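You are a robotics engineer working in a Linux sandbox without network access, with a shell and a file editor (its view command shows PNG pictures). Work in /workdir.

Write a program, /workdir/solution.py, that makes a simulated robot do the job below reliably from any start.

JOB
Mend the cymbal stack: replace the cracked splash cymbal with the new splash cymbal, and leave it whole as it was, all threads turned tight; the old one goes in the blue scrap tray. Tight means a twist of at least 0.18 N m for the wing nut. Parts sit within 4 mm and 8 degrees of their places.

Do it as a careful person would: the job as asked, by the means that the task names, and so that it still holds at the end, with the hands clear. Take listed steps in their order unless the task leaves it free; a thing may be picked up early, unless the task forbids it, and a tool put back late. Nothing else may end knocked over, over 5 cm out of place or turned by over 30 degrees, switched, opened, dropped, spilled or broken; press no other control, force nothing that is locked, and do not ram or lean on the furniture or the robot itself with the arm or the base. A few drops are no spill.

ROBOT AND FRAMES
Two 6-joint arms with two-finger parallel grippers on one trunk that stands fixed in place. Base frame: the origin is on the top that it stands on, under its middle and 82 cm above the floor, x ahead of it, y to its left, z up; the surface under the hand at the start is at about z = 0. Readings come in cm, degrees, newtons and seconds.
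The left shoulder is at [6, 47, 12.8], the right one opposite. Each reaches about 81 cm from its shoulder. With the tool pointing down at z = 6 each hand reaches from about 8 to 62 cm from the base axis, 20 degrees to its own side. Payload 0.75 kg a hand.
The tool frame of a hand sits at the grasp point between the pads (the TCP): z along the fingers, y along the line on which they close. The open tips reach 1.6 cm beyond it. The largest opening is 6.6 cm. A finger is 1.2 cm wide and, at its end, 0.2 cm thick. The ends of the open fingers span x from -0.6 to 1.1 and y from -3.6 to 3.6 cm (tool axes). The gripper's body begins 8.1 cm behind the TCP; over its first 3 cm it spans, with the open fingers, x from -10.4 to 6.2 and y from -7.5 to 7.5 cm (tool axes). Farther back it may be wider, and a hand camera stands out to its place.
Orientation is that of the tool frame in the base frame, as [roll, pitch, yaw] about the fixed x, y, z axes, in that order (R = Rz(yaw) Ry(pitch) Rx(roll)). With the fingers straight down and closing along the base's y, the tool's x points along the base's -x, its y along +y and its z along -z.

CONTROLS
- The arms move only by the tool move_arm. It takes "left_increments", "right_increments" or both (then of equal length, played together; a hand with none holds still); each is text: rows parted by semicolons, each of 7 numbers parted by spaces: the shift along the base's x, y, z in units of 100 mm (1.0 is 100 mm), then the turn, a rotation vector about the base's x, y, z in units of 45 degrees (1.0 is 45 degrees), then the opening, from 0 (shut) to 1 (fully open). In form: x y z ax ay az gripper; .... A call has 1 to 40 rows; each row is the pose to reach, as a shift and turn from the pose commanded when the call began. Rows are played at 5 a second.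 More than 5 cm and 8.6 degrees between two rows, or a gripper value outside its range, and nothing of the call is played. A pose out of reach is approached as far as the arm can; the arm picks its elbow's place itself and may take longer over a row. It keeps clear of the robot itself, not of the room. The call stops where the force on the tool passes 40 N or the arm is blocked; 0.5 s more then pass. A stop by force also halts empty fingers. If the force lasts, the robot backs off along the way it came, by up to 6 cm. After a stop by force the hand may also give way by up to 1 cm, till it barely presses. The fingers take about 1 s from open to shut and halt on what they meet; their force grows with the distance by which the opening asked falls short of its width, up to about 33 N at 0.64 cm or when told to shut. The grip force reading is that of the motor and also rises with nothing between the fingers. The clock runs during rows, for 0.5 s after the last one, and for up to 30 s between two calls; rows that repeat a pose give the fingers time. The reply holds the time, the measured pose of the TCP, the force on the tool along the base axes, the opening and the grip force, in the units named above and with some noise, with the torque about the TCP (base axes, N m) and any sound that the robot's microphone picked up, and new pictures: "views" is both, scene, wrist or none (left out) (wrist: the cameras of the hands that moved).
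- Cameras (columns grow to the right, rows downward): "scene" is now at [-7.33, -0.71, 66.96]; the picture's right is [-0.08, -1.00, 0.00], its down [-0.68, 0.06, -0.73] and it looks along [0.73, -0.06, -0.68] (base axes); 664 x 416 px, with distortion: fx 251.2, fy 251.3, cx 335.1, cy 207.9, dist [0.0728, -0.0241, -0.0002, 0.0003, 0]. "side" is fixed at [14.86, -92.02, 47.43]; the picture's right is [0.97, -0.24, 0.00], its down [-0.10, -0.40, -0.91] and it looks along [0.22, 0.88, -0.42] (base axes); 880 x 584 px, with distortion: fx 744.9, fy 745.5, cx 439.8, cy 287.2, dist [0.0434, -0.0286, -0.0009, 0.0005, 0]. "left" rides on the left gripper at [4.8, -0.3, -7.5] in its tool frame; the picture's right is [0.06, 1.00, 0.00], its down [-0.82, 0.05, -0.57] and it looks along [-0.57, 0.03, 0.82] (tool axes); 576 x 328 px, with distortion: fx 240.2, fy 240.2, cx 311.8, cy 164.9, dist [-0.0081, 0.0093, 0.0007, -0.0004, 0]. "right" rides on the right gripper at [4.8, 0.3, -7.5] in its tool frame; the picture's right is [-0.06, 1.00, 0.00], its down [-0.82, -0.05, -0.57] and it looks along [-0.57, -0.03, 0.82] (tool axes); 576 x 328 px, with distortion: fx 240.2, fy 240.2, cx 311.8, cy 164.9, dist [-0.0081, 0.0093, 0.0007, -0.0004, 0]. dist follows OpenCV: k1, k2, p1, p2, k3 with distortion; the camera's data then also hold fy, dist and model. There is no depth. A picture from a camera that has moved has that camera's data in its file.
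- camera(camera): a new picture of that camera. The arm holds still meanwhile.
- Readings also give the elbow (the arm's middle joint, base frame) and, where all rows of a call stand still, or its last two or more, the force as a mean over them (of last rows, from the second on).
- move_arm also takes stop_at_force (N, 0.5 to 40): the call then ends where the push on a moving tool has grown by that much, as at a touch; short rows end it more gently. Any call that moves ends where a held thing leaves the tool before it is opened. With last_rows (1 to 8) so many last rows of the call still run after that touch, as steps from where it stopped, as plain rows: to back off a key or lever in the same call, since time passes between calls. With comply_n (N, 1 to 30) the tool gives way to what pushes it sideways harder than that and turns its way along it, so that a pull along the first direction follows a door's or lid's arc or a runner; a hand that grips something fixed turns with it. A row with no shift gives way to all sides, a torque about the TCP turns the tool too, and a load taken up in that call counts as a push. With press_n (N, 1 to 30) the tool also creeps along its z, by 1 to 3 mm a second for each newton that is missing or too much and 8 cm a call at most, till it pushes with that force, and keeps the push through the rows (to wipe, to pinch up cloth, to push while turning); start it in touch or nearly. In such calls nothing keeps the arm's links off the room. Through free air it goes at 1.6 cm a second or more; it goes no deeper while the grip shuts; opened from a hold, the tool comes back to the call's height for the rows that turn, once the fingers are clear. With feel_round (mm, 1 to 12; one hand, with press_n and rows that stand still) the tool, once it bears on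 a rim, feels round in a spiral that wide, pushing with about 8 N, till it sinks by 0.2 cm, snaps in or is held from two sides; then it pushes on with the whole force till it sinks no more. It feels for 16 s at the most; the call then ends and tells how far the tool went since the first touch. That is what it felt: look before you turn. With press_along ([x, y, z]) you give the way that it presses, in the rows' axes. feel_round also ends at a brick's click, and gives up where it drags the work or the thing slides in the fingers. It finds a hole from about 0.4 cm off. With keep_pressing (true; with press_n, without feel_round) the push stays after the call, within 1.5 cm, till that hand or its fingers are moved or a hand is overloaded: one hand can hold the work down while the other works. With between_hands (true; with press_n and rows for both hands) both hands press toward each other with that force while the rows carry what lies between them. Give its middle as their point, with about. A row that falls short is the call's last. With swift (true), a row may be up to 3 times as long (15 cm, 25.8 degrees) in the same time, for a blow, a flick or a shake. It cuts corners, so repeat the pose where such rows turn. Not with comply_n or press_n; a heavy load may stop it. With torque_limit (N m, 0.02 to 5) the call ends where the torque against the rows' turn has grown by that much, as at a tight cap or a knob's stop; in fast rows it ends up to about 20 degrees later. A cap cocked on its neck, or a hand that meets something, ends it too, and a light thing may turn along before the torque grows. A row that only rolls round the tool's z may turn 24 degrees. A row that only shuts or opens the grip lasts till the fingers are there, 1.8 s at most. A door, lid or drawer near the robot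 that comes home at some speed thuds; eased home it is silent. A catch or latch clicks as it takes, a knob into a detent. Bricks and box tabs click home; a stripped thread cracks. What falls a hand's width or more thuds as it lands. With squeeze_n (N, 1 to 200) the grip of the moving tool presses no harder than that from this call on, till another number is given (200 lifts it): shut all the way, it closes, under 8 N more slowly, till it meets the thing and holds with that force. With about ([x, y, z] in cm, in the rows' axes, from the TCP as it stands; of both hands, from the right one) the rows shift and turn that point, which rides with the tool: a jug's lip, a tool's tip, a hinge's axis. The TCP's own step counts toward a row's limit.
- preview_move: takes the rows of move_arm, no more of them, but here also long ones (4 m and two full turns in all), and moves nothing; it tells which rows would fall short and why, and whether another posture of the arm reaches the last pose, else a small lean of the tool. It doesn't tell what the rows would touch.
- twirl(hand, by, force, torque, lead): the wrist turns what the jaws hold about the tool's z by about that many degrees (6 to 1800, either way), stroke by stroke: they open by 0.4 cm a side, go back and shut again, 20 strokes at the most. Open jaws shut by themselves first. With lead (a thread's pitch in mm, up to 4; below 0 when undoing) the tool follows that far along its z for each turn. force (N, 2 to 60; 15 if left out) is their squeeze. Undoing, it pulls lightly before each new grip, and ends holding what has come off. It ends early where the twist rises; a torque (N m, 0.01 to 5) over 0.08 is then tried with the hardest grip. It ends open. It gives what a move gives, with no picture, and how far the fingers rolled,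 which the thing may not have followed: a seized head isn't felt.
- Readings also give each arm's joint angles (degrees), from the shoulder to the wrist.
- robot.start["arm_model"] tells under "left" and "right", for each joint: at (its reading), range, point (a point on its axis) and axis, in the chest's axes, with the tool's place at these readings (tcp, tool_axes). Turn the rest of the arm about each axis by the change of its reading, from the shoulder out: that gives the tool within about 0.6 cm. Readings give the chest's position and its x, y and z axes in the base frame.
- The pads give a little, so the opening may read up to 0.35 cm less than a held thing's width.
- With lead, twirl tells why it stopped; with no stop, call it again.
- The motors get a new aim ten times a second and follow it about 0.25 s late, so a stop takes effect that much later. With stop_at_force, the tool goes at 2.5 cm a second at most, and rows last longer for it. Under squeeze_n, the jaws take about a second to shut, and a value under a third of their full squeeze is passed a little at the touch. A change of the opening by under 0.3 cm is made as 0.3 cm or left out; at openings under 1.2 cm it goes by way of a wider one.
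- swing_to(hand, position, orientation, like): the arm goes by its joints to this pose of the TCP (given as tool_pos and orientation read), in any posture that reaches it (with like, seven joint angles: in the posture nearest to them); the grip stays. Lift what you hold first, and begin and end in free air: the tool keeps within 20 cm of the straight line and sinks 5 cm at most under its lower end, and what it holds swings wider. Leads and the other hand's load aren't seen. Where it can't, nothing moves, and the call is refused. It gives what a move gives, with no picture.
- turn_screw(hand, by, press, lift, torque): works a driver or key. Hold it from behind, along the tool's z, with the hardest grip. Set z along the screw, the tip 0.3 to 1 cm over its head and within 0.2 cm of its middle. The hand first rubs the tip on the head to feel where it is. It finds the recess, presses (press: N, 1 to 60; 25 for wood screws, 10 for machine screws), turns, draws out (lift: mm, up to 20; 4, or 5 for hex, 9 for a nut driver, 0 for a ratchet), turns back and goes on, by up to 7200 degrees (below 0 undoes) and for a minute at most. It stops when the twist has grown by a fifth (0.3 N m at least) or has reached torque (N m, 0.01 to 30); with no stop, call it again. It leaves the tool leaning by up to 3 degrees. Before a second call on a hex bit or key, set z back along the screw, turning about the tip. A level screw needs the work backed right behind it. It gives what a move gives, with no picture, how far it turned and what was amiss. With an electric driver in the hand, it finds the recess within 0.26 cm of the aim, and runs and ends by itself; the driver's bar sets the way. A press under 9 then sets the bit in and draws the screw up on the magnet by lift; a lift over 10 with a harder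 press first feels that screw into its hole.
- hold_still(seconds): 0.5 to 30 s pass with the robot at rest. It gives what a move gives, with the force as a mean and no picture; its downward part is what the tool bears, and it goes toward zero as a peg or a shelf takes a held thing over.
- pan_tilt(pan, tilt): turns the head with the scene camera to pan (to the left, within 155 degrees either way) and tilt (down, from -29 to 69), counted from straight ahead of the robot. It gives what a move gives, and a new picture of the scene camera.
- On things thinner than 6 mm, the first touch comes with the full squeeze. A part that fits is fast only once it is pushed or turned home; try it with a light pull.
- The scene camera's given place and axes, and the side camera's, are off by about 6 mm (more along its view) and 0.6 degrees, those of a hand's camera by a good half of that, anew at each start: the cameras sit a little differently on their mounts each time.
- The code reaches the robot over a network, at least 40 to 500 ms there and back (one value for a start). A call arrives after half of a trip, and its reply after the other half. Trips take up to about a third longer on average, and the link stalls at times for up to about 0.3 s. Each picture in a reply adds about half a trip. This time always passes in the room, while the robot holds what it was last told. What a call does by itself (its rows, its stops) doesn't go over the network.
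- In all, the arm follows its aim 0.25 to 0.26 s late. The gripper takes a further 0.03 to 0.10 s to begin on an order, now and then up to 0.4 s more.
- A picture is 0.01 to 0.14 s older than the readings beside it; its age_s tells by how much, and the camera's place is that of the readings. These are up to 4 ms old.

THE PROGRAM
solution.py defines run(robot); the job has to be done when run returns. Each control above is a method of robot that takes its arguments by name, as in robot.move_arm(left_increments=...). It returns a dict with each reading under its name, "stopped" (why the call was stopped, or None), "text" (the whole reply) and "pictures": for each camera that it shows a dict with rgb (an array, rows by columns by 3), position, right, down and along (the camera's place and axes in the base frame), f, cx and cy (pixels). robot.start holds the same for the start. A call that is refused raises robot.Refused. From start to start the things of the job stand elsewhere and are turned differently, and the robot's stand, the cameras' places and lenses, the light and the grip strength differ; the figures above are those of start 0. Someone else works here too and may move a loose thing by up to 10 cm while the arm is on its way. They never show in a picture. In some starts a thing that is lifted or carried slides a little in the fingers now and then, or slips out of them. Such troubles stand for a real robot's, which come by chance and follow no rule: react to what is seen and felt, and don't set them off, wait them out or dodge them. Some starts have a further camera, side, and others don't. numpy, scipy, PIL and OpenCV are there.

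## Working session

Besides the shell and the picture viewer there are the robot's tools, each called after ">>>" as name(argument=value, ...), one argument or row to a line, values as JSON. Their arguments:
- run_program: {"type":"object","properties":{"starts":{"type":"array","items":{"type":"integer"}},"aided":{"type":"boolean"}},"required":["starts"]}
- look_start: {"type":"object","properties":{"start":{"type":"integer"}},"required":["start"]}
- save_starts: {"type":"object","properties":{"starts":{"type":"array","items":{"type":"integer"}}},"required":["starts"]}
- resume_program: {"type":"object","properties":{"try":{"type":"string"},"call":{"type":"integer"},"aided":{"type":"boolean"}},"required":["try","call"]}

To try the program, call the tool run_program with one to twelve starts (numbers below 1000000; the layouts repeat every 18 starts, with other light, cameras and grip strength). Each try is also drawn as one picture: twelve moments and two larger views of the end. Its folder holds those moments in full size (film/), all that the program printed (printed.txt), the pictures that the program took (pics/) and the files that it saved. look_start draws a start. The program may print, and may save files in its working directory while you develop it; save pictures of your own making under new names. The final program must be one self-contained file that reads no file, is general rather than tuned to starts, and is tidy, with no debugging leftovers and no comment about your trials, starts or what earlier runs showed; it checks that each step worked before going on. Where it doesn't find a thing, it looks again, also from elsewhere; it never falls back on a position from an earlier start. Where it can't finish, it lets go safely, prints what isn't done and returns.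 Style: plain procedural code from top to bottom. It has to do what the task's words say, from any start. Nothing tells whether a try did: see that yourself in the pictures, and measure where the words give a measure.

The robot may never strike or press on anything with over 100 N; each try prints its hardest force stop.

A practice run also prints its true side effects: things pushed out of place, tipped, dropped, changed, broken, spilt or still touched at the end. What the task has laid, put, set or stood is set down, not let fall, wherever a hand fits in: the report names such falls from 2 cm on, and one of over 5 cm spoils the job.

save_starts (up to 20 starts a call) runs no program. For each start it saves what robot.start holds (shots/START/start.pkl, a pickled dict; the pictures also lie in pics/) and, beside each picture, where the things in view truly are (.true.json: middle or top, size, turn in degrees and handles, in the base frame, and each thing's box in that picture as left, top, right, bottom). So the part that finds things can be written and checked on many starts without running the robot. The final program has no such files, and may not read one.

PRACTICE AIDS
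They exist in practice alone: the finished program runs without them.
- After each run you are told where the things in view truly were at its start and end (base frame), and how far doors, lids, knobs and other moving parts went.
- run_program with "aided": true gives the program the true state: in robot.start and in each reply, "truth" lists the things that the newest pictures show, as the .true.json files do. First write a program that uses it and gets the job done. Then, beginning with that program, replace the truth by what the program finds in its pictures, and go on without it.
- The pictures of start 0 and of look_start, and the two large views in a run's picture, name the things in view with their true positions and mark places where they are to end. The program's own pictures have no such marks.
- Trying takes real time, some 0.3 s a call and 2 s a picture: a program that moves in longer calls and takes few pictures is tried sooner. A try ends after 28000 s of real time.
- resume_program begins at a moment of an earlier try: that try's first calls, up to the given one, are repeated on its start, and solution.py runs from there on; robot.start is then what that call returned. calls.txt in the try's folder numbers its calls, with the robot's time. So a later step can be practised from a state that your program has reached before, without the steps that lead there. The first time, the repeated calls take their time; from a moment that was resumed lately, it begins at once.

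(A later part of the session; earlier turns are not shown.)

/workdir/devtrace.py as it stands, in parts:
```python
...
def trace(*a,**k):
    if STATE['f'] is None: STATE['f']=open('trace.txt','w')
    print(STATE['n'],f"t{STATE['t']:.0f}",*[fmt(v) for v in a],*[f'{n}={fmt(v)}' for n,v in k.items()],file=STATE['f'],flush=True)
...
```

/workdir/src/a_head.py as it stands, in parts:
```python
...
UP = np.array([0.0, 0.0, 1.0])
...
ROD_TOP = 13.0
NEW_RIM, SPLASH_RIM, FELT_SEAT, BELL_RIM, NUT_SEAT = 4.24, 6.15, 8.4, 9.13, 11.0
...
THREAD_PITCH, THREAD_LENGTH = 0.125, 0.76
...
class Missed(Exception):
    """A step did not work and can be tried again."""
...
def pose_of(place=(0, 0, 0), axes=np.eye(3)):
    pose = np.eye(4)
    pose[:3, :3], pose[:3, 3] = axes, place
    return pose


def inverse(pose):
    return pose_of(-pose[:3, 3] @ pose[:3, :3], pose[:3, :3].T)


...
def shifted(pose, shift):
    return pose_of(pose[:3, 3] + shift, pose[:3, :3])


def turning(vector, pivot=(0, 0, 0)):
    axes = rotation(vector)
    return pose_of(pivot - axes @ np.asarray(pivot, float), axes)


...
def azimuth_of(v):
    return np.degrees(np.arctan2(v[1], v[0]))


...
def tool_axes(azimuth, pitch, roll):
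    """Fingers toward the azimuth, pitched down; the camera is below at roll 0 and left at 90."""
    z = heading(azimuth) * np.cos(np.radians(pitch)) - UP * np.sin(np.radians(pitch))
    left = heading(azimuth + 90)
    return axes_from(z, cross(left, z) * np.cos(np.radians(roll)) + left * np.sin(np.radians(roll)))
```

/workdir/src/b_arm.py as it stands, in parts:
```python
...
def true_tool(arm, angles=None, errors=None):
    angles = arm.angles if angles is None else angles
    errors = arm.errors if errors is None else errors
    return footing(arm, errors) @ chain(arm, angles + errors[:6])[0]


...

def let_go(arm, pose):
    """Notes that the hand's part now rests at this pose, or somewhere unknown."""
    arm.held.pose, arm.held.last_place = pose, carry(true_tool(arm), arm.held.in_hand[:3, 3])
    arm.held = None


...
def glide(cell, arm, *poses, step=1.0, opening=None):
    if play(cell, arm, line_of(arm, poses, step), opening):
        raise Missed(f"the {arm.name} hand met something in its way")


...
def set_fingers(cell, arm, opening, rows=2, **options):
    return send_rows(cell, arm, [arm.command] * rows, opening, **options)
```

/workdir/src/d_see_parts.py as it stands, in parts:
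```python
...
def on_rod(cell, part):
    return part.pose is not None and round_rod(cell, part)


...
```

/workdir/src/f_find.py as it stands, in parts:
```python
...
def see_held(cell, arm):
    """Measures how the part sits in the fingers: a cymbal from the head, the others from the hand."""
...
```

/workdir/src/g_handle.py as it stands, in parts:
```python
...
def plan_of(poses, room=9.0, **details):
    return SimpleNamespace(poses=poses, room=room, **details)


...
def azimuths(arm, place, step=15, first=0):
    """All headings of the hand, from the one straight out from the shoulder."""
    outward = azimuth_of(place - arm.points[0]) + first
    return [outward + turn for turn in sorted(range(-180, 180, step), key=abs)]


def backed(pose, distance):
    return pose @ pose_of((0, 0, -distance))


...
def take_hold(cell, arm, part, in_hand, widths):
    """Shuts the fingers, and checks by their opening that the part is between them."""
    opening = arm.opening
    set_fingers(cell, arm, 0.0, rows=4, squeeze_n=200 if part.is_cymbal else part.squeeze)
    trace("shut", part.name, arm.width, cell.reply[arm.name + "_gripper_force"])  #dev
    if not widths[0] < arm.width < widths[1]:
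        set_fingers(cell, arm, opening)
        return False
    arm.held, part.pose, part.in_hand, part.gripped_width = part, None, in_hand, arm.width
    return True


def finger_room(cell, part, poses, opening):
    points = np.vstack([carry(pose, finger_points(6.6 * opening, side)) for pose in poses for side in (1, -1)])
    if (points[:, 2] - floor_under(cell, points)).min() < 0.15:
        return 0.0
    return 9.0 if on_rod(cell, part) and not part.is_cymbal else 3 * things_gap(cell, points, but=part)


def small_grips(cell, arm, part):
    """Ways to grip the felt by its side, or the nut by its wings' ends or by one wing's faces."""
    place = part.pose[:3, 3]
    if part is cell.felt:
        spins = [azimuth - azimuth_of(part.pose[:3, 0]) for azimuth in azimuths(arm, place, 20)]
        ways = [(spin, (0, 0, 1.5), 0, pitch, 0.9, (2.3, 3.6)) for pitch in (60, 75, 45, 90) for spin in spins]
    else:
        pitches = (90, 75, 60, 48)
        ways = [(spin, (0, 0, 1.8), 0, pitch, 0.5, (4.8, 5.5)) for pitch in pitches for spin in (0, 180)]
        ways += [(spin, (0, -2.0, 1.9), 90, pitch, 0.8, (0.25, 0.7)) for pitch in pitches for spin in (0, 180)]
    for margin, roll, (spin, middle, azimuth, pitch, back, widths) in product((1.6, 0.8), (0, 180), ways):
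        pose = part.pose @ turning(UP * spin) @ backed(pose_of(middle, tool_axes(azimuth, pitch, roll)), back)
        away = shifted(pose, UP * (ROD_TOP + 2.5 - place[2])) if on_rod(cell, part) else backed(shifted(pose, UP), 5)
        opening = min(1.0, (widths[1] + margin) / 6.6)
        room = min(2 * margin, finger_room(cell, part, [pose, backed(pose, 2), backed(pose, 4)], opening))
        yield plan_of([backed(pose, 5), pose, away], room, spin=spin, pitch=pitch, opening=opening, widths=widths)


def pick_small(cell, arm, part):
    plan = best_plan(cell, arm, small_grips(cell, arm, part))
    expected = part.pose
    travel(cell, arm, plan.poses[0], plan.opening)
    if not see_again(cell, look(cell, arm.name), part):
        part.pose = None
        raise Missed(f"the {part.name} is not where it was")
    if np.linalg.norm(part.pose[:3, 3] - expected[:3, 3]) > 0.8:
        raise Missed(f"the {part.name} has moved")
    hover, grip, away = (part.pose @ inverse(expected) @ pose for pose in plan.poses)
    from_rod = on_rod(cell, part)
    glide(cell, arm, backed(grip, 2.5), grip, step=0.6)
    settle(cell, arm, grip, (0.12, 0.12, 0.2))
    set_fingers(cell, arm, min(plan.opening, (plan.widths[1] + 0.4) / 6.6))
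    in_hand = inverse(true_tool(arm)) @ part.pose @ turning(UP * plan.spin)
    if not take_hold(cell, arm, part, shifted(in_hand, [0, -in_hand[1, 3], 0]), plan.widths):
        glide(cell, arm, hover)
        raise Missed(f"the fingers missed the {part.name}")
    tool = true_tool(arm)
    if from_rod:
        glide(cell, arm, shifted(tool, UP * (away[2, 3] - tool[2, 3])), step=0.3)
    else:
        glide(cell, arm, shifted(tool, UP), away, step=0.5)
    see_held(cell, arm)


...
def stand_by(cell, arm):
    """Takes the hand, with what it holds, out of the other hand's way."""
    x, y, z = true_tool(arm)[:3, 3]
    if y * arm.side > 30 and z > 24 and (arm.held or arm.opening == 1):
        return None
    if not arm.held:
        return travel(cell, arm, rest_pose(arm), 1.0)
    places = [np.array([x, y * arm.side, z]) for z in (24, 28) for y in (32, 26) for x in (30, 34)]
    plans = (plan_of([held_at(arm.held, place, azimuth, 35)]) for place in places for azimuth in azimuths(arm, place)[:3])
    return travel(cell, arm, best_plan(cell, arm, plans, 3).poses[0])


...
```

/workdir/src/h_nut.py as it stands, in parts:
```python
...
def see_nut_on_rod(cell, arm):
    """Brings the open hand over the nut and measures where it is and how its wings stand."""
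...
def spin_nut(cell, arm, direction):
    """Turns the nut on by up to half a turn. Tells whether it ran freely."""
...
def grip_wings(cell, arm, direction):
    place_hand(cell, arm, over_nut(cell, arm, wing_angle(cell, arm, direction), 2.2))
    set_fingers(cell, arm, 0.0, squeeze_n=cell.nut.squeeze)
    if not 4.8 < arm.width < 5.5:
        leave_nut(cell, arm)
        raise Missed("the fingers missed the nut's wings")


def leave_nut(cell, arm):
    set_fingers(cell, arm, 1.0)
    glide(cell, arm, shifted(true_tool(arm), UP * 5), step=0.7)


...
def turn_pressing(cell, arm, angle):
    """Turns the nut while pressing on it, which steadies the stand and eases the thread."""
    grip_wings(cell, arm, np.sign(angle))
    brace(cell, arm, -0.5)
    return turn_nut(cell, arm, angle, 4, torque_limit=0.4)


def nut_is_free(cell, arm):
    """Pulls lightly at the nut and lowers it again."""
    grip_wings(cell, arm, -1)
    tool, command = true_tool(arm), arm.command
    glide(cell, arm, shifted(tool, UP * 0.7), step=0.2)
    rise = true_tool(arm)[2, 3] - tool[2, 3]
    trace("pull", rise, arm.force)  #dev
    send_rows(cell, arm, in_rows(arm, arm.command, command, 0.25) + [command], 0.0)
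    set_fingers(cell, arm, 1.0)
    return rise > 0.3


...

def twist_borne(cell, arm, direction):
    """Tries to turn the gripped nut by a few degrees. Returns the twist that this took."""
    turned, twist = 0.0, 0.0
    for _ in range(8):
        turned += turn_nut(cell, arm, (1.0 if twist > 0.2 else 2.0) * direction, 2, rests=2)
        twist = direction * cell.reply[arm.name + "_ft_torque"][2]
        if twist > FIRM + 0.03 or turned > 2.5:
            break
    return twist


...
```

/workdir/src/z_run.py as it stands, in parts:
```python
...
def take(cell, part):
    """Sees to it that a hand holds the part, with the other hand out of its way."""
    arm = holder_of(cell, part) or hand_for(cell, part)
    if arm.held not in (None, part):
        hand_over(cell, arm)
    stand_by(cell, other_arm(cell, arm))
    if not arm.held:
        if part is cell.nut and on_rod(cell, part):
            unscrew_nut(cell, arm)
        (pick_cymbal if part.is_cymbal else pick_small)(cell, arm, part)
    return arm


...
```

```bash
cd /workdir && ./tr 057_start13 "STEP|MISSED|pull|WHERE|NOTE|held change|shut|plan" 200 | head -40; echo; ./tr 057_start4 "STEP|MISSED|pull|WHERE|NOTE|held change|shut|plan" 200 | head -30
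```

```text
62 t150 STEP ['cracked', 'felt', 'bell', 'nut'] lost [] held [None, None]
64 t154 NOTE again nut true [ 0.   0.  12.4] tilt 0 yaw -90.00 err [ 0.   -0.04 -0.03]
144 t321 pull 0.79 [-6.7 12.6 -3.9]
149 t327 WHERE loose 178.00 d 3 [28.3, 0.0, 13.1] bell [28.3, 0.0, 10.0] [9.1, 11.0] -90.00 0 stand [28.3, 0.0, 6.9] -90.00
151 t328 NOTE again nut true [ 0.   0.  13.1] tilt 0 yaw 178.00 err [-0.01 -0.05  0.03]
151 t328 plan left {'room': 3.2, 'spin': 0, 'pitch': 90, 'opening': 1.0}
153 t332 NOTE again nut true [ 0.   0.  13.1] tilt 0 yaw 178.00 err [ 0.   -0.09 -0.04]
156 t337 shut nut 5.09 28.70
158 t341 NOTE held nut true [-0.1  0.1 17.3] tilt 0 yaw 178.00 err [ 0.06 -0.01  0.11]
158 t341 held change [ 0.05  0.08 -0.05 -0.73 -0.12  0.59]
158 t341 STEP ['cracked', 'felt', 'bell'] lost [] held ['nut', None]
158 t341 plan left {'room': (1.974618582062468), 'azimuth': (-61.83352208738087)}
160 t347 NOTE held nut true [-13.    6.6   6.3] tilt 1 yaw -151.00 err [ 0.07 -0.05 -0.14]
160 t347 held change [-0.19  0.01  0.08 -0.27 -3.58  0.86]
165 t355 NOTE again nut true [-13.2   6.5   2.2] tilt 0 yaw -151.00 err [ 0.01 -0.   -0.29]
165 t355 STEP ['cracked', 'felt', 'bell'] lost [] held [None, None]
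165 t355 plan left {'room': (1.8848210683169184), 'azimuth': -120, 'pitch': 18, 'roll': 90}
168 t366 NOTE again bell true [ 0.  -0.1 10. ] tilt 0 yaw -92.00 err [-0.06  0.03  0.1 ]
172 t374 shut bell 0.14 29.10
173 t378 STEP ['cracked', 'felt'] lost [] held ['bell', None]
173 t378 plan left {'room': (4.584534229951146)}
177 t393 plan right {'room': 3.2, 'spin': (64.55147052513689), 'pitch': 60, 'opening': 0.787878787878788}
179 t396 NOTE again felt true [0.  0.  9.6] tilt 0 yaw -92.00 err [ 0.04  0.04 -0.01]
182 t403 shut felt 2.83 3.20
184 t409 NOTE held felt true [ 0.   0.  16.2] tilt 0 yaw -93.00 err [ 0.07  0.04 -0.02]
184 t409 held change [ 0.3   0.03 -0.01  0.15  1.31 -0.22]
184 t409 STEP ['cracked'] lost [] held ['bell', 'felt']
184 t409 plan right {'room': (2.5722528627936834), 'azimuth': (61.75172320981342)}
186 t416 NOTE held felt true [-13.   -7.1   6. ] tilt 0 yaw -96.00 err [-0.09  0.05 -0.03]
186 t416 held change [ 0.04  0.   -0.06 -0.31  0.23 -0.2 ]
191 t424 NOTE again felt true [-12.9  -6.9   2. ] tilt 0 yaw -96.00 err [-0.09  0.16 -0.04]
191 t424 STEP ['cracked'] lost [] held ['bell', None]
191 t424 plan right {'room': (3.191383921861801), 'azimuth': 90, 'pitch': 18, 'roll': 90}
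193 t429 NOTE again cracked true [ 0.  -0.1  7.3] tilt 0 yaw -92.00 err [ 0.09  0.04 -0.06]
197 t437 shut cracked 0.18 28.90
198 t443 STEP [] lost [] held ['bell', 'cracked']
199 t443 NOTE held cracked true [-0.1 -0.3 15. ] tilt 21 yaw -91.00 err [ 0.07  0.04 -0.1 ]
199 t443 held change [ 0.03  0.    0.13  0.08 -0.19  0.63]
200 t443 plan right {'room': (1.5135766464333071), 'azimuth': 100}
202 t450 NOTE held cracked true [ -2.8 -23.3  11.6] tilt 21 yaw -81.00 err [ 0.08 -0.04 -0.08]

60 t146 STEP ['cracked', 'felt', 'bell', 'nut'] lost [] held [None, None]
62 t150 NOTE again nut true [ 0.   0.  12.4] tilt 0 yaw -90.00 err [-0.03  0.02 -0.03]
146 t326 pull 0.58 [-3.8  7.7 -3.5]
151 t332 WHERE loose 178.00 d 2 [28.3, 0.0, 13.1] bell [28.3, 0.0, 10.0] [9.1, 11.0] -90.00 0 stand [28.3, 0.0, 6.9] -90.00
153 t333 NOTE again nut true [ 0.   0.  13.1] tilt 0 yaw 178.00 err [0.01 0.03 0.03]
153 t333 plan left {'room': 3.2, 'spin': 0, 'pitch': 90, 'opening': 1.0}
155 t337 NOTE again nut true [ 0.   0.  13.1] tilt 0 yaw 178.00 err [-0.   -0.02 -0.09]
158 t343 shut nut 5.10 30.10
160 t347 NOTE held nut true [ 0.   0.  17.3] tilt 0 yaw 178.00 err [-0.03  0.11  0.09]
160 t347 held change [ 0.11 -0.06 -0.15 -0.13 -0.85  1.5 ]
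160 t347 STEP ['cracked', 'felt', 'bell'] lost [] held ['nut', None]
160 t347 plan left {'room': (1.9678723318938844), 'azimuth': (-124.44565402050416)}
163 t360 NOTE held nut true [-12.8  -7.1   6.4] tilt 1 yaw 146.00 err [0.01 0.02 0.03]
163 t360 held change [-0.01  0.    0.01 -0.31 -0.04 -0.1 ]
169 t369 NOTE again nut true [-12.9  -7.1   2.2] tilt 0 yaw 146.00 err [-0.02 -0.08 -0.1 ]
169 t369 STEP ['cracked', 'felt', 'bell'] lost [] held [None, None]
169 t369 plan left {'room': (1.9066517458115437), 'azimuth': -120, 'pitch': 18, 'roll': 90}
173 t385 NOTE again bell true [ 0.  0. 10.] tilt 0 yaw -90.00 err [-0.06 -0.05  0.09]
177 t394 shut bell 0.14 30.50
178 t398 STEP ['cracked', 'felt'] lost [] held ['bell', None]
178 t398 plan left {'room': (4.396794026778792)}
182 t412 plan right {'room': 3.2, 'spin': (63.87899503386222), 'pitch': 60, 'opening': 0.787878787878788}
184 t416 NOTE again felt true [0.  0.  9.6] tilt 0 yaw -90.00 err [-0.05  0.01  0.02]
188 t424 shut felt 2.78 10.90
190 t430 NOTE held felt true [ 0.1 -0.1 16.2] tilt 0 yaw -95.00 err [0.03 0.05 0.01]
190 t430 held change [ 0.04  0.    0.04  0.53  0.52 -0.06]
190 t430 STEP ['cracked'] lost [] held ['bell', 'felt']
190 t430 plan right {'room': (1.8282060222174215), 'azimuth': (-26.706154685705116)}
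192 t438 NOTE held felt true [-13.    0.9   6.1] tilt 0 yaw 174.00 err [ 0.01 -0.02 -0.03]
192 t438 held change [ 0.03 -0.01 -0.03 -0.12  0.26 -0.3 ]
```

```bash
cd /workdir && ./tr 057_start13 "STEP|MISSED|pull|WHERE|NOTE|held change|shut|plan|entry|fit|TEXT" 200 | awk '/bell.\] lost/{c++} c>=3' | head -40; echo; ./tr 057_start4 "STEP|MISSED|pull|WHERE|NOTE|held change|shut|plan|entry|fit|TEXT" 200 | awk '/bell.\] lost/{c++} c>=3' | head -30
```

```text
293 t659 STEP ['new', 'felt', 'bell'] lost [] held [None, None]
296 t672 plan left {'room': (2.777886684613712), 'spin': 0, 'pitch': 90, 'opening': 0.34848484848484845}
298 t680 fit nut [-13.02   6.66   0.53] [  2.74  -1.57 -60.88] share=0.79 n=150 miss=0.44
298 t680 NOTE again nut true [-13.2   6.5   2.2] tilt 0 yaw -151.00 err [ 0.12  0.13 -0.3 ]
301 t686 shut nut 0.49 29.20
303 t690 fit nut [-13.41   6.61   6.27] [  3.11  -1.34 -61.01] share=0.00 n=0 miss=1.00
303 t690 fit nut [-15.93   5.16   5.12] [-23.25  11.88 -58.64] share=0.16 n=13 miss=0.62
303 t690 NOTE held nut true [-13.7   6.5   8. ] tilt 0 yaw -151.00 err [-1.74 -1.02 -1.63]
303 t690 held change [ 2.97 -0.04  0.98  1.71 28.14 -1.37]
303 t690 plan left {'room': (8.267920563523312), 'azimuth': (-64.42639238039882)}
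306 t697 fit nut [-0.14  0.1  14.4 ] [   0.09   -0.36 -154.72] share=0.00 n=0 miss=1.00
306 t697 fit nut [-0.94  1.12 13.07] [  -3.5    10.69 -156.38] share=0.47 n=18 miss=0.48
306 t697 NOTE held nut true [-0.1  0.3 16. ] tilt 3 yaw 115.00 err [-0.75  0.66 -1.57]
306 t697 held change [ 1.28 -0.28  1.33  0.74  8.3   1.99]
311 t705 fit nut [-0.1  -0.04 12.21] [   0.1    -0.74 -154.7 ] share=0.00 n=0 miss=1.00
311 t705 fit nut [-0.1  -0.04 12.21] [   0.1    -0.74 -154.7 ] share=0.00 n=0 miss=1.00
311 t705 NOTE held nut true [-0.1  0.2 13.9] tilt 1 yaw 115.00 err [-0.   -0.23 -0.32]
311 t705 held change [ 0. -0. -0. -0.  0.  0.]
311 t705 entry [-0.1  -0.04 12.21] [ 1.8 -4.   7.2]
315 t711 fit nut [-0.02 -0.   11.85] [  -0.22    0.05 -155.46] share=0.79 n=151 miss=0.37
315 t711 NOTE again nut true [ 0.   0.  13.1] tilt 0 yaw 115.00 err [-0.02 -0.    0.12]
315 t711 STEP ['new', 'felt', 'bell', 'nut'] lost [] held [None, None]
317 t715 fit nut [-0.01 -0.01 11.77] [   0.98    0.08 -154.99] share=0.72 n=138 miss=0.48
317 t715 NOTE again nut true [ 0.   0.  13.1] tilt 0 yaw 115.00 err [-0.02 -0.02  0.03]
380 t848 WHERE down -119.00 d 5 [28.3, 0.0, 12.4] bell [28.3, -0.1, 10.0] [9.1, 11.0] -96.00 0 stand [28.3, 0.0, 6.9] -90.00
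383 t854 fit nut [-0.04 -0.03 11.06] [  0.57  -0.27 151.44] share=0.73 n=132 miss=0.48
383 t854 NOTE again nut true [ 0.   0.  12.4] tilt 0 yaw -119.00 err [-0.03 -0.04  0.02]
394 t872 WHERE stroke -159.00 d -0 [28.3, 0.0, 12.4] bell [28.3, -0.1, 10.0] [9.1, 11.0] -97.00 0 stand [28.3, 0.0, 6.9] -90.00
406 t887 WHERE stroke 160.00 d 0 [28.3, 0.0, 12.4] bell [28.3, -0.1, 10.0] [9.1, 11.0] -97.00 0 stand [28.3, 0.0, 6.9] -90.00
416 t900 WHERE stroke 119.00 d -0 [28.3, 0.0, 12.4] bell [28.3, -0.1, 10.0] [9.1, 11.0] -97.00 0 stand [28.3, 0.0, 6.9] -90.00
426 t913 WHERE stroke 79.00 d 0 [28.3, 0.0, 12.4] bell [28.2, -0.1, 10.0] [9.1, 11.0] -97.00 0 stand [28.3, 0.0, 6.9] -90.00
439 t931 WHERE stroke 38.00 d -0 [28.3, 0.0, 12.4] bell [28.2, -0.1, 10.0] [9.1, 11.0] -97.00 0 stand [28.3, 0.0, 6.9] -90.00
451 t947 WHERE stroke -2.00 d 0 [28.3, 0.0, 12.3] bell [28.2, -0.1, 10.0] [9.0, 10.9] -97.00 0 stand [28.3, 0.0, 6.9] -90.00
461 t960 WHERE stroke -43.00 d -0 [28.3, 0.0, 12.3] bell [28.2, -0.1, 10.0] [9.0, 10.9] -97.00 0 stand [28.3, 0.0, 6.9] -90.00
473 t975 WHERE stroke -84.00 d -0 [28.3, 0.0, 12.3] bell [28.2, 0.0, 10.0] [9.0, 10.9] -97.00 0 stand [28.3, 0.0, 6.9] -90.00
487 t995 WHERE stroke -128.00 d -1 [28.3, 0.0, 12.3] bell [28.2, 0.0, 10.0] [9.0, 10.9] -97.00 0 stand [28.3, 0.0, 6.9] -90.00
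501 t1012 WHERE stroke -142.00 d -0 [28.3, 0.0, 12.3] bell [28.2, 0.0, 10.0] [9.0, 10.9] -97.00 0 stand [28.3, 0.0, 6.9] -90.00
503 t1015 STEP ['new', 'felt', 'bell', 'nut'] lost [] held [None, None]
506 t1019 fit bell [-0.05 -0.03  8.94] [-0.11 -0.31 -0.03] share=1.00 n=150 miss=0.05
506 t1019 NOTE again bell true [-0.1  0.  10. ] tilt 0 yaw -97.00 err [ 0.05 -0.02 -0.11]

296 t685 STEP ['new', 'felt', 'bell'] lost [] held [None, None]
299 t698 plan left {'room': (2.793632619279266)}
306 t722 fit bell [ 0.09 -0.06  9.  ] [-0.02 -0.51  0.15] share=0.97 n=145 miss=0.12
306 t722 NOTE again bell true [ 0.  0. 10.] tilt 0 yaw -74.00 err [ 0.08 -0.06 -0.06]
306 t722 STEP ['new', 'felt', 'bell'] lost [] held [None, None]
306 t722 plan left {'room': (2.556060569384581), 'spin': 0, 'pitch': 90, 'opening': 0.34848484848484845}
308 t730 fit nut [-12.82  -7.15   0.72] [   1.62   -0.91 -123.75] share=0.69 n=130 miss=0.46
308 t730 NOTE again nut true [-12.9  -7.1   2.2] tilt 0 yaw 146.00 err [ 0.06 -0.08 -0.11]
312 t738 shut nut 0.49 30.00
314 t741 fit nut [-13.04  -7.21   6.6 ] [   1.43   -0.43 -124.24] share=0.00 n=0 miss=1.00
314 t741 fit nut [-13.04  -7.21   6.6 ] [   1.43   -0.43 -124.24] share=0.00 n=0 miss=1.00
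314 t741 NOTE held nut true [-13.2  -7.2   8. ] tilt 1 yaw 146.00 err [ 0.15 -0.05 -0.03]
314 t741 held change [ 0. -0. -0.  0.  0. -0.]
314 t741 plan left {'room': 9.0, 'azimuth': (-63.8228915609233)}
318 t757 fit nut [ 0.18  0.05 14.05] [  -0.05    0.26 -154.12] share=0.00 n=0 miss=1.00
318 t757 fit nut [-0.84  1.57 13.24] [  -8.13   23.34 -154.65] share=0.33 n=12 miss=0.51
318 t757 NOTE held nut true [ 0.1  0.1 15.5] tilt 1 yaw 116.00 err [-0.73  1.11 -0.96]
318 t757 held change [ 1.82 -0.25  0.81  1.89 17.49  2.2 ]
321 t761 fit nut [ 0.09 -0.01 12.04] [  -0.28   -0.13 -154.12] share=0.00 n=0 miss=1.00
321 t761 fit nut [ 0.09 -0.01 12.04] [  -0.28   -0.13 -154.12] share=0.00 n=0 miss=1.00
321 t761 NOTE held nut true [ 0.   0.  13.5] tilt 1 yaw 116.00 err [ 0.09 -0.01 -0.09]
321 t761 held change [ 0. -0. -0.  0.  0.  0.]
321 t761 entry [ 0.09 -0.01 12.04] [  5.3 -10.6   0.8]
325 t767 fit nut [-0.03  0.05 11.82] [   0.32    0.18 -156.49] share=0.80 n=154 miss=0.44
325 t767 NOTE again nut true [ 0.   0.  13.1] tilt 0 yaw 115.00 err [-0.03  0.04  0.09]
325 t767 STEP ['new', 'felt', 'bell', 'nut'] lost [] held [None, None]
327 t772 fit nut [-0.01 -0.03 11.77] [   0.42   -0.28 -153.97] share=0.68 n=130 miss=0.53
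327 t772 NOTE again nut true [ 0.   0.  13.1] tilt 0 yaw 115.00 err [-0.02 -0.03  0.03]
387 t905 WHERE down -119.00 d 4 [28.3, 0.0, 12.4] bell [28.3, -0.1, 10.0] [9.1, 11.0] -74.00 0 stand [28.3, 0.0, 6.9] -90.00
390 t911 fit nut [ 0.01 -0.02 11.05] [  0.11   0.58 -27.26] share=0.69 n=128 miss=0.51
```

```bash
cd /workdir && cp -r src old/src_0640 && python - <<'EOF'
import re
p='src/h_nut.py'; s=open(p).read()
a=s.index('def nut_is_free'); b=s.index('def twist_borne')
s=s[:a]+'''def draw_off_nut(cell, arm):
    """Pulls lightly at the nut and lifts it off the rod. If it does not come, it is let down again."""
    grip_wings(cell, arm, -1)
    nut, tool = cell.nut, true_tool(arm)
    glide(cell, arm, shifted(tool, UP * 1.3), step=0.25)
    trace("pull", true_tool(arm)[2, 3] - tool[2, 3], arm.force)  #dev
    if true_tool(arm)[2, 3] < tool[2, 3] + 0.6:
        glide(cell, arm, shifted(tool, -UP * 0.3), step=0.25)
        set_fingers(cell, arm, 1.0)
        return False
    nut.pose[2, 3] = NUT_SEAT + THREAD_LENGTH
    note_held(arm, nut, inverse(tool) @ nut.pose)
    glide(cell, arm, shifted(tool, UP * (ROD_TOP + 2.5 - NUT_SEAT - THREAD_LENGTH)), step=0.3)
    see_held(cell, arm)
    return True


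def unscrew_nut(cell, arm):
    """Turns the nut up to the end of its thread and takes it off."""
    see_nut_on_rod(cell, arm)
    cell.tight, easy = False, cell.nut.pose[2, 3] > NUT_SEAT + 0.1
    for stroke in range(30):
        if easy:
            easy = spin_nut(cell, arm, -1)
        else:
            easy = turn_pressing(cell, arm, -60) > 50 and cell.nut.pose[2, 3] > NUT_SEAT
            set_fingers(cell, arm, 1.0)
        if cell.nut.pose[2, 3] > NUT_SEAT + THREAD_LENGTH + 0.09 and draw_off_nut(cell, arm):
            return
    leave_nut(cell, arm)
    raise Missed("the wing nut does not come loose")


'''+s[b:]
open(p,'w').write(s)

p='src/z_run.py'; s=open(p).read()
s=s.replace('''    if not arm.held:
        if part is cell.nut and on_rod(cell, part):
            unscrew_nut(cell, arm)
        (pick_cymbal if part.is_cymbal else pick_small)(cell, arm, part)
''','''    if part is cell.nut and on_rod(cell, part):
        unscrew_nut(cell, arm)
    elif not arm.held:
        (pick_cymbal if part.is_cymbal else pick_small)(cell, arm, part)
''')
open(p,'w').write(s)

p='src/b_arm.py'; s=open(p).read()
s=s.replace('''def let_go(arm, pose):''','''def note_held(arm, part, in_hand):
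    arm.held, part.pose, part.in_hand, part.gripped_width = part, None, in_hand, arm.width


def let_go(arm, pose):''')
open(p,'w').write(s)

p='src/g_handle.py'; s=open(p).read()
s=s.replace('''    arm.held, part.pose, part.in_hand, part.gripped_width = part, None, in_hand, arm.width
    return True''','''    note_held(arm, part, in_hand)
    return True''')
old=s[s.index('def small_grips'):s.index('def pick_small')]
new='''def small_grips(cell, arm, part):
    """Ways to grip the felt by its side, or the nut by its wings' ends or, failing that, by one wing's faces."""
    place = part.pose[:3, 3]
    if part is cell.felt:
        spins = [azimuth - azimuth_of(part.pose[:3, 0]) for azimuth in azimuths(arm, place, 20)]
        ways = [(spin, (0, 0, 1.5), (0, pitch, roll), 0.9, (2.3, 3.6), 9)
                for roll in (0, 180) for pitch in (60, 75, 45, 90) for spin in spins]
    else:
        turns = list(product((0, 180), (90, 75, 60, 48), (0, 180)))
        ways = [(spin, (0, 0, 1.8), (0, pitch, roll), 0.5, (4.8, 5.5), 9) for roll, pitch, spin in turns]
        ways += [(spin, (0, -2.0, 1.9), (90, pitch, roll), 0.8, (0.25, 0.7), 1.3 if roll else 1.1) for roll, pitch, spin in turns]
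    for margin, (spin, middle, attitude, back, widths, merit) in product((1.6, 0.8), ways):
        pose = part.pose @ turning(UP * spin) @ backed(pose_of(middle, tool_axes(*attitude)), back)
        away = shifted(pose, UP * (ROD_TOP + 2.5 - place[2])) if on_rod(cell, part) else backed(shifted(pose, UP), 5)
        opening = min(1.0, (widths[1] + margin) / 6.6)
        room = min(merit, 2 * margin, finger_room(cell, part, [pose, backed(pose, 2), backed(pose, 4)], opening))
        yield plan_of([backed(pose, 5), pose, away], room, spin=spin, opening=opening, widths=widths)


'''
s=s.replace(old,new)
open(p,'w').write(s)
EOF
./mk
```

```text
(no output)
```

>>> run_program(
  starts=[15,17,16,0,20,21,22,23,24,25,26,27],
  aided=true,
)

```text
start 15: the program ran to its end; ended at 1039 s after 470 calls; force stops 0; side effects: none; picture: runs/058_start15/film.png
truly, at the start (base frame, cm): new splash cymbal middle [39.3, 21.0, 5.4], turned -90.0 degrees; bell cymbal middle [38.3, -5.0, 10.0], turned -90.0 degrees; wing nut middle [38.3, -5.0, 12.4], turned -90.0 degrees; cracked splash cymbal middle [38.3, -5.0, 7.2], turned -90.0 degrees; scrap top [35.8, -30.0, 1.2], turned -90.0 degrees; cymbal stand middle [38.3, -5.0, 6.9], turned -90.0 degrees; cymbal board middle [35.8, -5.5, 3.8], turned -90.0 degrees; blue scrap tray middle [35.8, -30.0, 2.2], turned -90.0 degrees; cymbal leaflet middle [63.4, 2.6, 13.3], turned -90.0 degrees
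truly, at the end (base frame, cm): new splash cymbal middle [38.2, -5.0, 7.2], turned -109.0 degrees; thick felt middle [38.3, -5.1, 9.5], turned -169.0 degrees; bell cymbal middle [38.1, -5.1, 10.0], turned -128.0 degrees; wing nut middle [38.2, -5.1, 12.3], turned 59.0 degrees; cracked splash cymbal middle [34.3, -30.0, 2.4], turned -120.0 degrees; scrap top [35.8, -30.0, 1.2], turned -90.0 degrees; blue scrap tray middle [35.8, -30.0, 2.2], turned -90.0 degrees
Done: the new splash is on the stack, the wing nut is tight, the cracked splash is in the tray.

start 17: the program ran to its end; ended at 1006 s after 468 calls; force stops 0; side effects: none; picture: runs/058_start17/film.png
truly, at the start (base frame, cm): new splash cymbal middle [34.3, 31.0, 5.4], turned -90.0 degrees; bell cymbal middle [33.3, 5.0, 10.0], turned -90.0 degrees; wing nut middle [33.3, 5.0, 12.4], turned -90.0 degrees; cracked splash cymbal middle [33.3, 5.0, 7.2], turned -90.0 degrees; scrap top [30.8, -20.0, 1.2], turned -90.0 degrees; blue scrap tray middle [30.8, -20.0, 2.2], turned -90.0 degrees; cymbal stand middle [33.3, 5.0, 6.9], turned -90.0 degrees; cymbal board middle [30.8, 4.5, 3.8], turned -90.0 degrees; cymbal leaflet middle [56.4, 4.2, 13.3], turned -90.0 degrees
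truly, at the end (base frame, cm): new splash cymbal middle [33.2, 5.2, 7.2], turned -87.0 degrees; bell cymbal middle [33.1, 5.1, 10.0], turned -132.0 degrees; wing nut middle [33.3, 5.1, 12.3], turned 131.0 degrees; cracked splash cymbal middle [29.3, -20.7, 2.4], turned -122.0 degrees; scrap top [30.8, -20.0, 1.2], turned -90.0 degrees; blue scrap tray middle [30.8, -20.0, 2.2], turned -90.0 degrees; cymbal stand middle [33.3, 5.1, 6.9], turned -90.0 degrees; cymbal board middle [30.8, 4.5, 3.8], turned -90.0 degrees
Done: the new splash is on the stack, the wing nut is tight, the cracked splash is in the tray.

start 16: the program ran to its end; ended at 1122 s after 480 calls; force stops 0; side effects: none; picture: runs/058_start16/film.png
truly, at the start (base frame, cm): new splash cymbal middle [34.3, 21.0, 5.4], turned -90.0 degrees; bell cymbal middle [33.3, -5.0, 10.0], turned -90.0 degrees; wing nut middle [33.3, -5.0, 12.4], turned -90.0 degrees; cracked splash cymbal middle [33.3, -5.0, 7.2], turned -90.0 degrees; scrap top [30.8, -30.0, 1.2], turned -90.0 degrees; blue scrap tray middle [30.8, -30.0, 2.2], turned -90.0 degrees; cymbal stand middle [33.3, -5.0, 6.9], turned -90.0 degrees; cymbal board middle [30.8, -5.5, 3.8], turned -90.0 degrees; cymbal leaflet middle [57.7, -3.8, 13.3], turned -92.0 degrees
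truly, at the end (base frame, cm): new splash cymbal middle [33.3, -4.9, 7.2], turned -73.0 degrees; thick felt middle [33.4, -5.0, 9.5], turned 158.0 degrees; bell cymbal middle [33.4, -5.1, 10.0], turned -155.0 degrees; wing nut middle [33.3, -5.0, 12.3], turned 54.0 degrees; cracked splash cymbal middle [32.3, -30.6, 2.4], turned -54.0 degrees; scrap top [30.8, -30.0, 1.2], turned -90.0 degrees; blue scrap tray middle [30.8, -30.0, 2.2], turned -90.0 degrees; cymbal stand middle [33.3, -5.0, 6.9], turned -90.0 degrees; cymbal board middle [30.8, -5.5, 3.8], turned -90.0 degrees
Done: the new splash is on the stack, the wing nut is tight, the cracked splash is in the tray.

start 0: the program ran to its end; ended at 1028 s after 480 calls; force stops 0; side effects: none; picture: runs/058_start0/film.png
truly, at the start (base frame, cm): new splash cymbal middle [39.3, 16.0, 5.4], turned -90.0 degrees; bell cymbal middle [38.3, -10.0, 10.0], turned -90.0 degrees; wing nut middle [38.3, -10.0, 12.4], turned -90.0 degrees; cracked splash cymbal middle [38.3, -10.0, 7.2], turned -90.0 degrees; scrap top [35.8, -35.0, 1.2], turned -90.0 degrees; blue scrap tray middle [35.8, -35.0, 2.2], turned -90.0 degrees; cymbal stand middle [38.3, -10.0, 6.9], turned -90.0 degrees; cymbal board middle [35.8, -10.5, 3.8], turned -90.0 degrees; cymbal leaflet middle [61.7, -15.8, 13.3], turned -88.0 degrees
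truly, at the end (base frame, cm): new splash cymbal middle [38.1, -9.9, 7.2], turned -59.0 degrees; thick felt middle [38.2, -10.0, 9.5], turned -164.0 degrees; bell cymbal middle [38.3, -10.1, 10.0], turned 179.0 degrees; wing nut middle [38.3, -10.0, 12.3], turned 52.0 degrees; cracked splash cymbal middle [34.3, -35.9, 2.4], turned -127.0 degrees; scrap top [35.8, -35.0, 1.2], turned -90.0 degrees; blue scrap tray middle [35.8, -35.0, 2.2], turned -90.0 degrees; cymbal stand middle [38.3, -10.0, 6.9], turned -90.0 degrees; cymbal board middle [35.8, -10.5, 3.8], turned -90.0 degrees
Setback: the bell cymbal did not go over the rod.
Done: the new splash is on the stack, the wing nut is tight, the cracked splash is in the tray.

start 20: the program ran to its end; ended at 1083 s after 494 calls; force stops 0; side effects: none; picture: runs/058_start20/film.png
truly, at the start (base frame, cm): new splash cymbal middle [29.3, 26.0, 5.4], turned -90.0 degrees; bell cymbal middle [28.3, 0.0, 10.0], turned -90.0 degrees; wing nut middle [28.3, 0.0, 12.4], turned -90.0 degrees; cracked splash cymbal middle [28.3, 0.0, 7.2], turned -90.0 degrees; scrap top [25.8, -25.0, 1.2], turned -90.0 degrees; cymbal stand middle [28.3, 0.0, 6.9], turned -90.0 degrees; cymbal leaflet middle [52.1, -0.6, 13.3], turned -90.0 degrees; cymbal board middle [25.8, -0.5, 3.8], turned -90.0 degrees; blue scrap tray middle [25.8, -25.0, 2.2], turned -90.0 degrees
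truly, at the end (base frame, cm): new splash cymbal middle [28.3, 0.2, 7.2], turned -74.0 degrees; bell cymbal middle [28.4, 0.1, 10.0], turned -104.0 degrees; wing nut middle [28.3, 0.1, 12.3], turned -102.0 degrees; cracked splash cymbal middle [27.2, -24.5, 2.4], turned -65.0 degrees; scrap top [25.8, -25.0, 1.2], turned -90.0 degrees; blue scrap tray middle [25.8, -25.0, 2.2], turned -90.0 degrees
Done: the new splash is on the stack, the wing nut is tight, the cracked splash is in the tray.

start 21: the program ran to its end; ended at 1001 s after 441 calls; force stops 0; side effects: none; picture: runs/058_start21/film.png
truly, at the start (base frame, cm): new splash cymbal middle [39.3, 21.0, 5.4], turned -90.0 degrees; bell cymbal middle [38.3, -5.0, 10.0], turned -90.0 degrees; wing nut middle [38.3, -5.0, 12.4], turned -90.0 degrees; cracked splash cymbal middle [38.3, -5.0, 7.2], turned -90.0 degrees; scrap top [35.8, -30.0, 1.2], turned -90.0 degrees; cymbal stand middle [38.3, -5.0, 6.9], turned -90.0 degrees; blue scrap tray middle [35.8, -30.0, 2.2], turned -90.0 degrees; cymbal board middle [35.8, -5.5, 3.8], turned -90.0 degrees; cymbal leaflet middle [62.1, -7.3, 13.3], turned -88.0 degrees
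truly, at the end (base frame, cm): new splash cymbal middle [38.2, -4.9, 7.2], turned -99.0 degrees; thick felt middle [38.3, -5.0, 9.5], turned -169.0 degrees; bell cymbal middle [38.3, -5.0, 10.0], turned -127.0 degrees; wing nut middle [38.3, -5.0, 12.3], turned 154.0 degrees; cracked splash cymbal middle [34.4, -31.2, 2.4], turned -125.0 degrees; scrap top [35.8, -30.0, 1.2], turned -90.0 degrees; blue scrap tray middle [35.8, -30.0, 2.2], turned -90.0 degrees; cymbal stand middle [38.3, -5.0, 6.9], turned -90.0 degrees
Stopped, because the wing nut does not get tight. Not done: the wing nut is not tight.

start 22: the program ran to its end; ended at 1154 s after 463 calls; force stops 0; side effects: none; picture: runs/058_start22/film.png
truly, at the start (base frame, cm): new splash cymbal middle [29.3, 26.0, 5.4], turned -90.0 degrees; bell cymbal middle [28.3, 0.0, 10.0], turned -90.0 degrees; wing nut middle [28.3, 0.0, 12.4], turned -90.0 degrees; cracked splash cymbal middle [28.3, 0.0, 7.2], turned -90.0 degrees; scrap top [25.8, -25.0, 1.2], turned -90.0 degrees; cymbal stand middle [28.3, 0.0, 6.9], turned -90.0 degrees; cymbal leaflet middle [52.8, 3.2, 13.3], turned -92.0 degrees; cymbal board middle [25.8, -0.5, 3.8], turned -90.0 degrees; blue scrap tray middle [25.8, -25.0, 2.2], turned -90.0 degrees
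truly, at the end (base frame, cm): new splash cymbal middle [28.2, 0.1, 7.2], turned -45.0 degrees; thick felt middle [28.3, 0.0, 9.5], turned -149.0 degrees; bell cymbal middle [28.4, -0.1, 10.0], turned -104.0 degrees; wing nut middle [28.3, 0.0, 12.3], turned 66.0 degrees; cracked splash cymbal middle [27.3, -24.7, 2.4], turned -59.0 degrees; scrap top [25.8, -25.0, 1.2], turned -90.0 degrees; blue scrap tray middle [25.8, -25.0, 2.2], turned -90.0 degrees
Done: the new splash is on the stack, the wing nut is tight, the cracked splash is in the tray.

start 23: the program ran to its end; ended at 997 s after 460 calls; force stops 0; side effects: none; picture: runs/058_start23/film.png
truly, at the start (base frame, cm): new splash cymbal middle [29.3, 26.0, 5.4], turned -90.0 degrees; bell cymbal middle [28.3, 0.0, 10.0], turned -90.0 degrees; wing nut middle [28.3, 0.0, 12.4], turned -90.0 degrees; cracked splash cymbal middle [28.3, 0.0, 7.2], turned -90.0 degrees; scrap top [25.8, -25.0, 1.2], turned -90.0 degrees; cymbal leaflet middle [51.4, 3.1, 13.3], turned -89.0 degrees; cymbal stand middle [28.3, 0.0, 6.9], turned -90.0 degrees; cymbal board middle [25.8, -0.5, 3.8], turned -90.0 degrees; blue scrap tray middle [25.8, -25.0, 2.2], turned -90.0 degrees
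truly, at the end (base frame, cm): new splash cymbal middle [28.3, 0.1, 7.2], turned -37.0 degrees; thick felt middle [28.2, 0.0, 9.5], turned -111.0 degrees; bell cymbal middle [28.2, -0.1, 10.0], turned -107.0 degrees; wing nut middle [28.3, 0.0, 12.3], turned 65.0 degrees; cracked splash cymbal middle [27.2, -25.5, 2.4], turned -51.0 degrees; scrap top [25.8, -25.0, 1.2], turned -90.0 degrees; blue scrap tray middle [25.8, -25.0, 2.2], turned -90.0 degrees
Done: the new splash is on the stack, the wing nut is tight, the cracked splash is in the tray.

start 24: the program ran to its end; ended at 1044 s after 500 calls; force stops 0; side effects: none; picture: runs/058_start24/film.png
truly, at the start (base frame, cm): new splash cymbal middle [29.3, 26.0, 5.4], turned -90.0 degrees; bell cymbal middle [28.3, 0.0, 10.0], turned -90.0 degrees; wing nut middle [28.3, 0.0, 12.4], turned -90.0 degrees; cracked splash cymbal middle [28.3, 0.0, 7.2], turned -90.0 degrees; scrap top [25.8, -25.0, 1.2], turned -90.0 degrees; cymbal stand middle [28.3, 0.0, 6.9], turned -90.0 degrees; cymbal leaflet middle [51.3, -0.6, 13.3], turned -89.0 degrees; cymbal board middle [25.8, -0.5, 3.8], turned -90.0 degrees; blue scrap tray middle [25.8, -25.0, 2.2], turned -90.0 degrees
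truly, at the end (base frame, cm): new splash cymbal middle [28.2, 0.1, 7.2], turned -85.0 degrees; thick felt middle [28.2, -0.1, 9.5], turned 175.0 degrees; bell cymbal middle [28.2, -0.1, 10.0], turned -105.0 degrees; wing nut middle [28.3, 0.0, 12.3], turned 64.0 degrees; cracked splash cymbal middle [27.4, -23.9, 2.4], turned -80.0 degrees; scrap top [25.8, -25.0, 1.2], turned -90.0 degrees; blue scrap tray middle [25.8, -25.0, 2.2], turned -90.0 degrees
Setback: the red felt did not stay where it was set.
Done: the new splash is on the stack, the wing nut is tight, the cracked splash is in the tray.

start 25: the program ran to its end; ended at 930 s after 451 calls; force stops 0; side effects: none; picture: runs/058_start25/film.png
truly, at the start (base frame, cm): new splash cymbal middle [29.3, 26.0, 5.4], turned -90.0 degrees; bell cymbal middle [28.3, 0.0, 10.0], turned -90.0 degrees; wing nut middle [28.3, 0.0, 12.4], turned -90.0 degrees; cracked splash cymbal middle [28.3, 0.0, 7.2], turned -90.0 degrees; scrap top [25.8, -25.0, 1.2], turned -90.0 degrees; cymbal stand middle [28.3, 0.0, 6.9], turned -90.0 degrees; cymbal board middle [25.8, -0.5, 3.8], turned -90.0 degrees; cymbal leaflet middle [52.1, -7.0, 13.3], turned -90.0 degrees; blue scrap tray middle [25.8, -25.0, 2.2], turned -90.0 degrees
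truly, at the end (base frame, cm): new splash cymbal middle [28.3, 0.1, 7.2], turned -81.0 degrees; thick felt middle [28.3, 0.0, 9.5], turned -108.0 degrees; bell cymbal middle [28.2, -0.1, 10.0], turned -109.0 degrees; wing nut middle [28.3, 0.0, 12.3], turned 64.0 degrees; cracked splash cymbal middle [25.3, -23.9, 2.4], turned -62.0 degrees; scrap top [25.8, -25.0, 1.2], turned -90.0 degrees; blue scrap tray middle [25.8, -25.0, 2.2], turned -90.0 degrees
Done: the new splash is on the stack, the wing nut is tight, the cracked splash is in the tray.

start 26: the program ran to its end; ended at 1035 s after 477 calls; force stops 0; side effects: none; picture: runs/058_start26/film.png
truly, at the start (base frame, cm): new splash cymbal middle [29.3, 26.0, 5.4], turned -90.0 degrees; bell cymbal middle [28.3, 0.0, 10.0], turned -90.0 degrees; wing nut middle [28.3, 0.0, 12.4], turned -90.0 degrees; cracked splash cymbal middle [28.3, 0.0, 7.2], turned -90.0 degrees; scrap top [25.8, -25.0, 1.2], turned -90.0 degrees; blue scrap tray middle [25.8, -25.0, 2.2], turned -90.0 degrees; cymbal leaflet middle [52.1, -8.5, 13.3], turned -87.0 degrees; cymbal stand middle [28.3, 0.0, 6.9], turned -90.0 degrees; cymbal board middle [25.8, -0.5, 3.8], turned -90.0 degrees
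truly, at the end (base frame, cm): new splash cymbal middle [28.2, 0.2, 7.2], turned -86.0 degrees; bell cymbal middle [28.1, 0.1, 10.0], turned -105.0 degrees; wing nut middle [28.2, 0.1, 12.3], turned 119.0 degrees; cracked splash cymbal middle [27.2, -23.5, 2.4], turned -79.0 degrees; scrap top [25.8, -25.0, 1.2], turned -90.0 degrees; blue scrap tray middle [25.8, -25.0, 2.2], turned -90.0 degrees
Done: the new splash is on the stack, the wing nut is tight, the cracked splash is in the tray.

start 27: the program ran to its end; ended at 994 s after 475 calls; force stops 0; side effects: none; picture: runs/058_start27/film.png
truly, at the start (base frame, cm): new splash cymbal middle [29.3, 26.0, 5.4], turned -90.0 degrees; bell cymbal middle [28.3, 0.0, 10.0], turned -90.0 degrees; wing nut middle [28.3, 0.0, 12.4], turned -90.0 degrees; cracked splash cymbal middle [28.3, 0.0, 7.2], turned -90.0 degrees; scrap top [25.8, -25.0, 1.2], turned -90.0 degrees; cymbal stand middle [28.3, 0.0, 6.9], turned -90.0 degrees; cymbal leaflet middle [53.1, -11.0, 13.3], turned -91.0 degrees; blue scrap tray middle [25.8, -25.0, 2.2], turned -90.0 degrees; cymbal board middle [25.8, -0.5, 3.8], turned -90.0 degrees
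truly, at the end (base frame, cm): new splash cymbal middle [28.2, 0.2, 7.2], turned -83.0 degrees; bell cymbal middle [28.1, 0.0, 10.0], turned -75.0 degrees; wing nut middle [28.2, 0.0, 12.3], turned 121.0 degrees; cracked splash cymbal middle [27.2, -24.2, 2.4], turned -69.0 degrees; scrap top [25.8, -25.0, 1.2], turned -90.0 degrees; blue scrap tray middle [25.8, -25.0, 2.2], turned -90.0 degrees
Done: the new splash is on the stack, the wing nut is tight, the cracked splash is in the tray.
```

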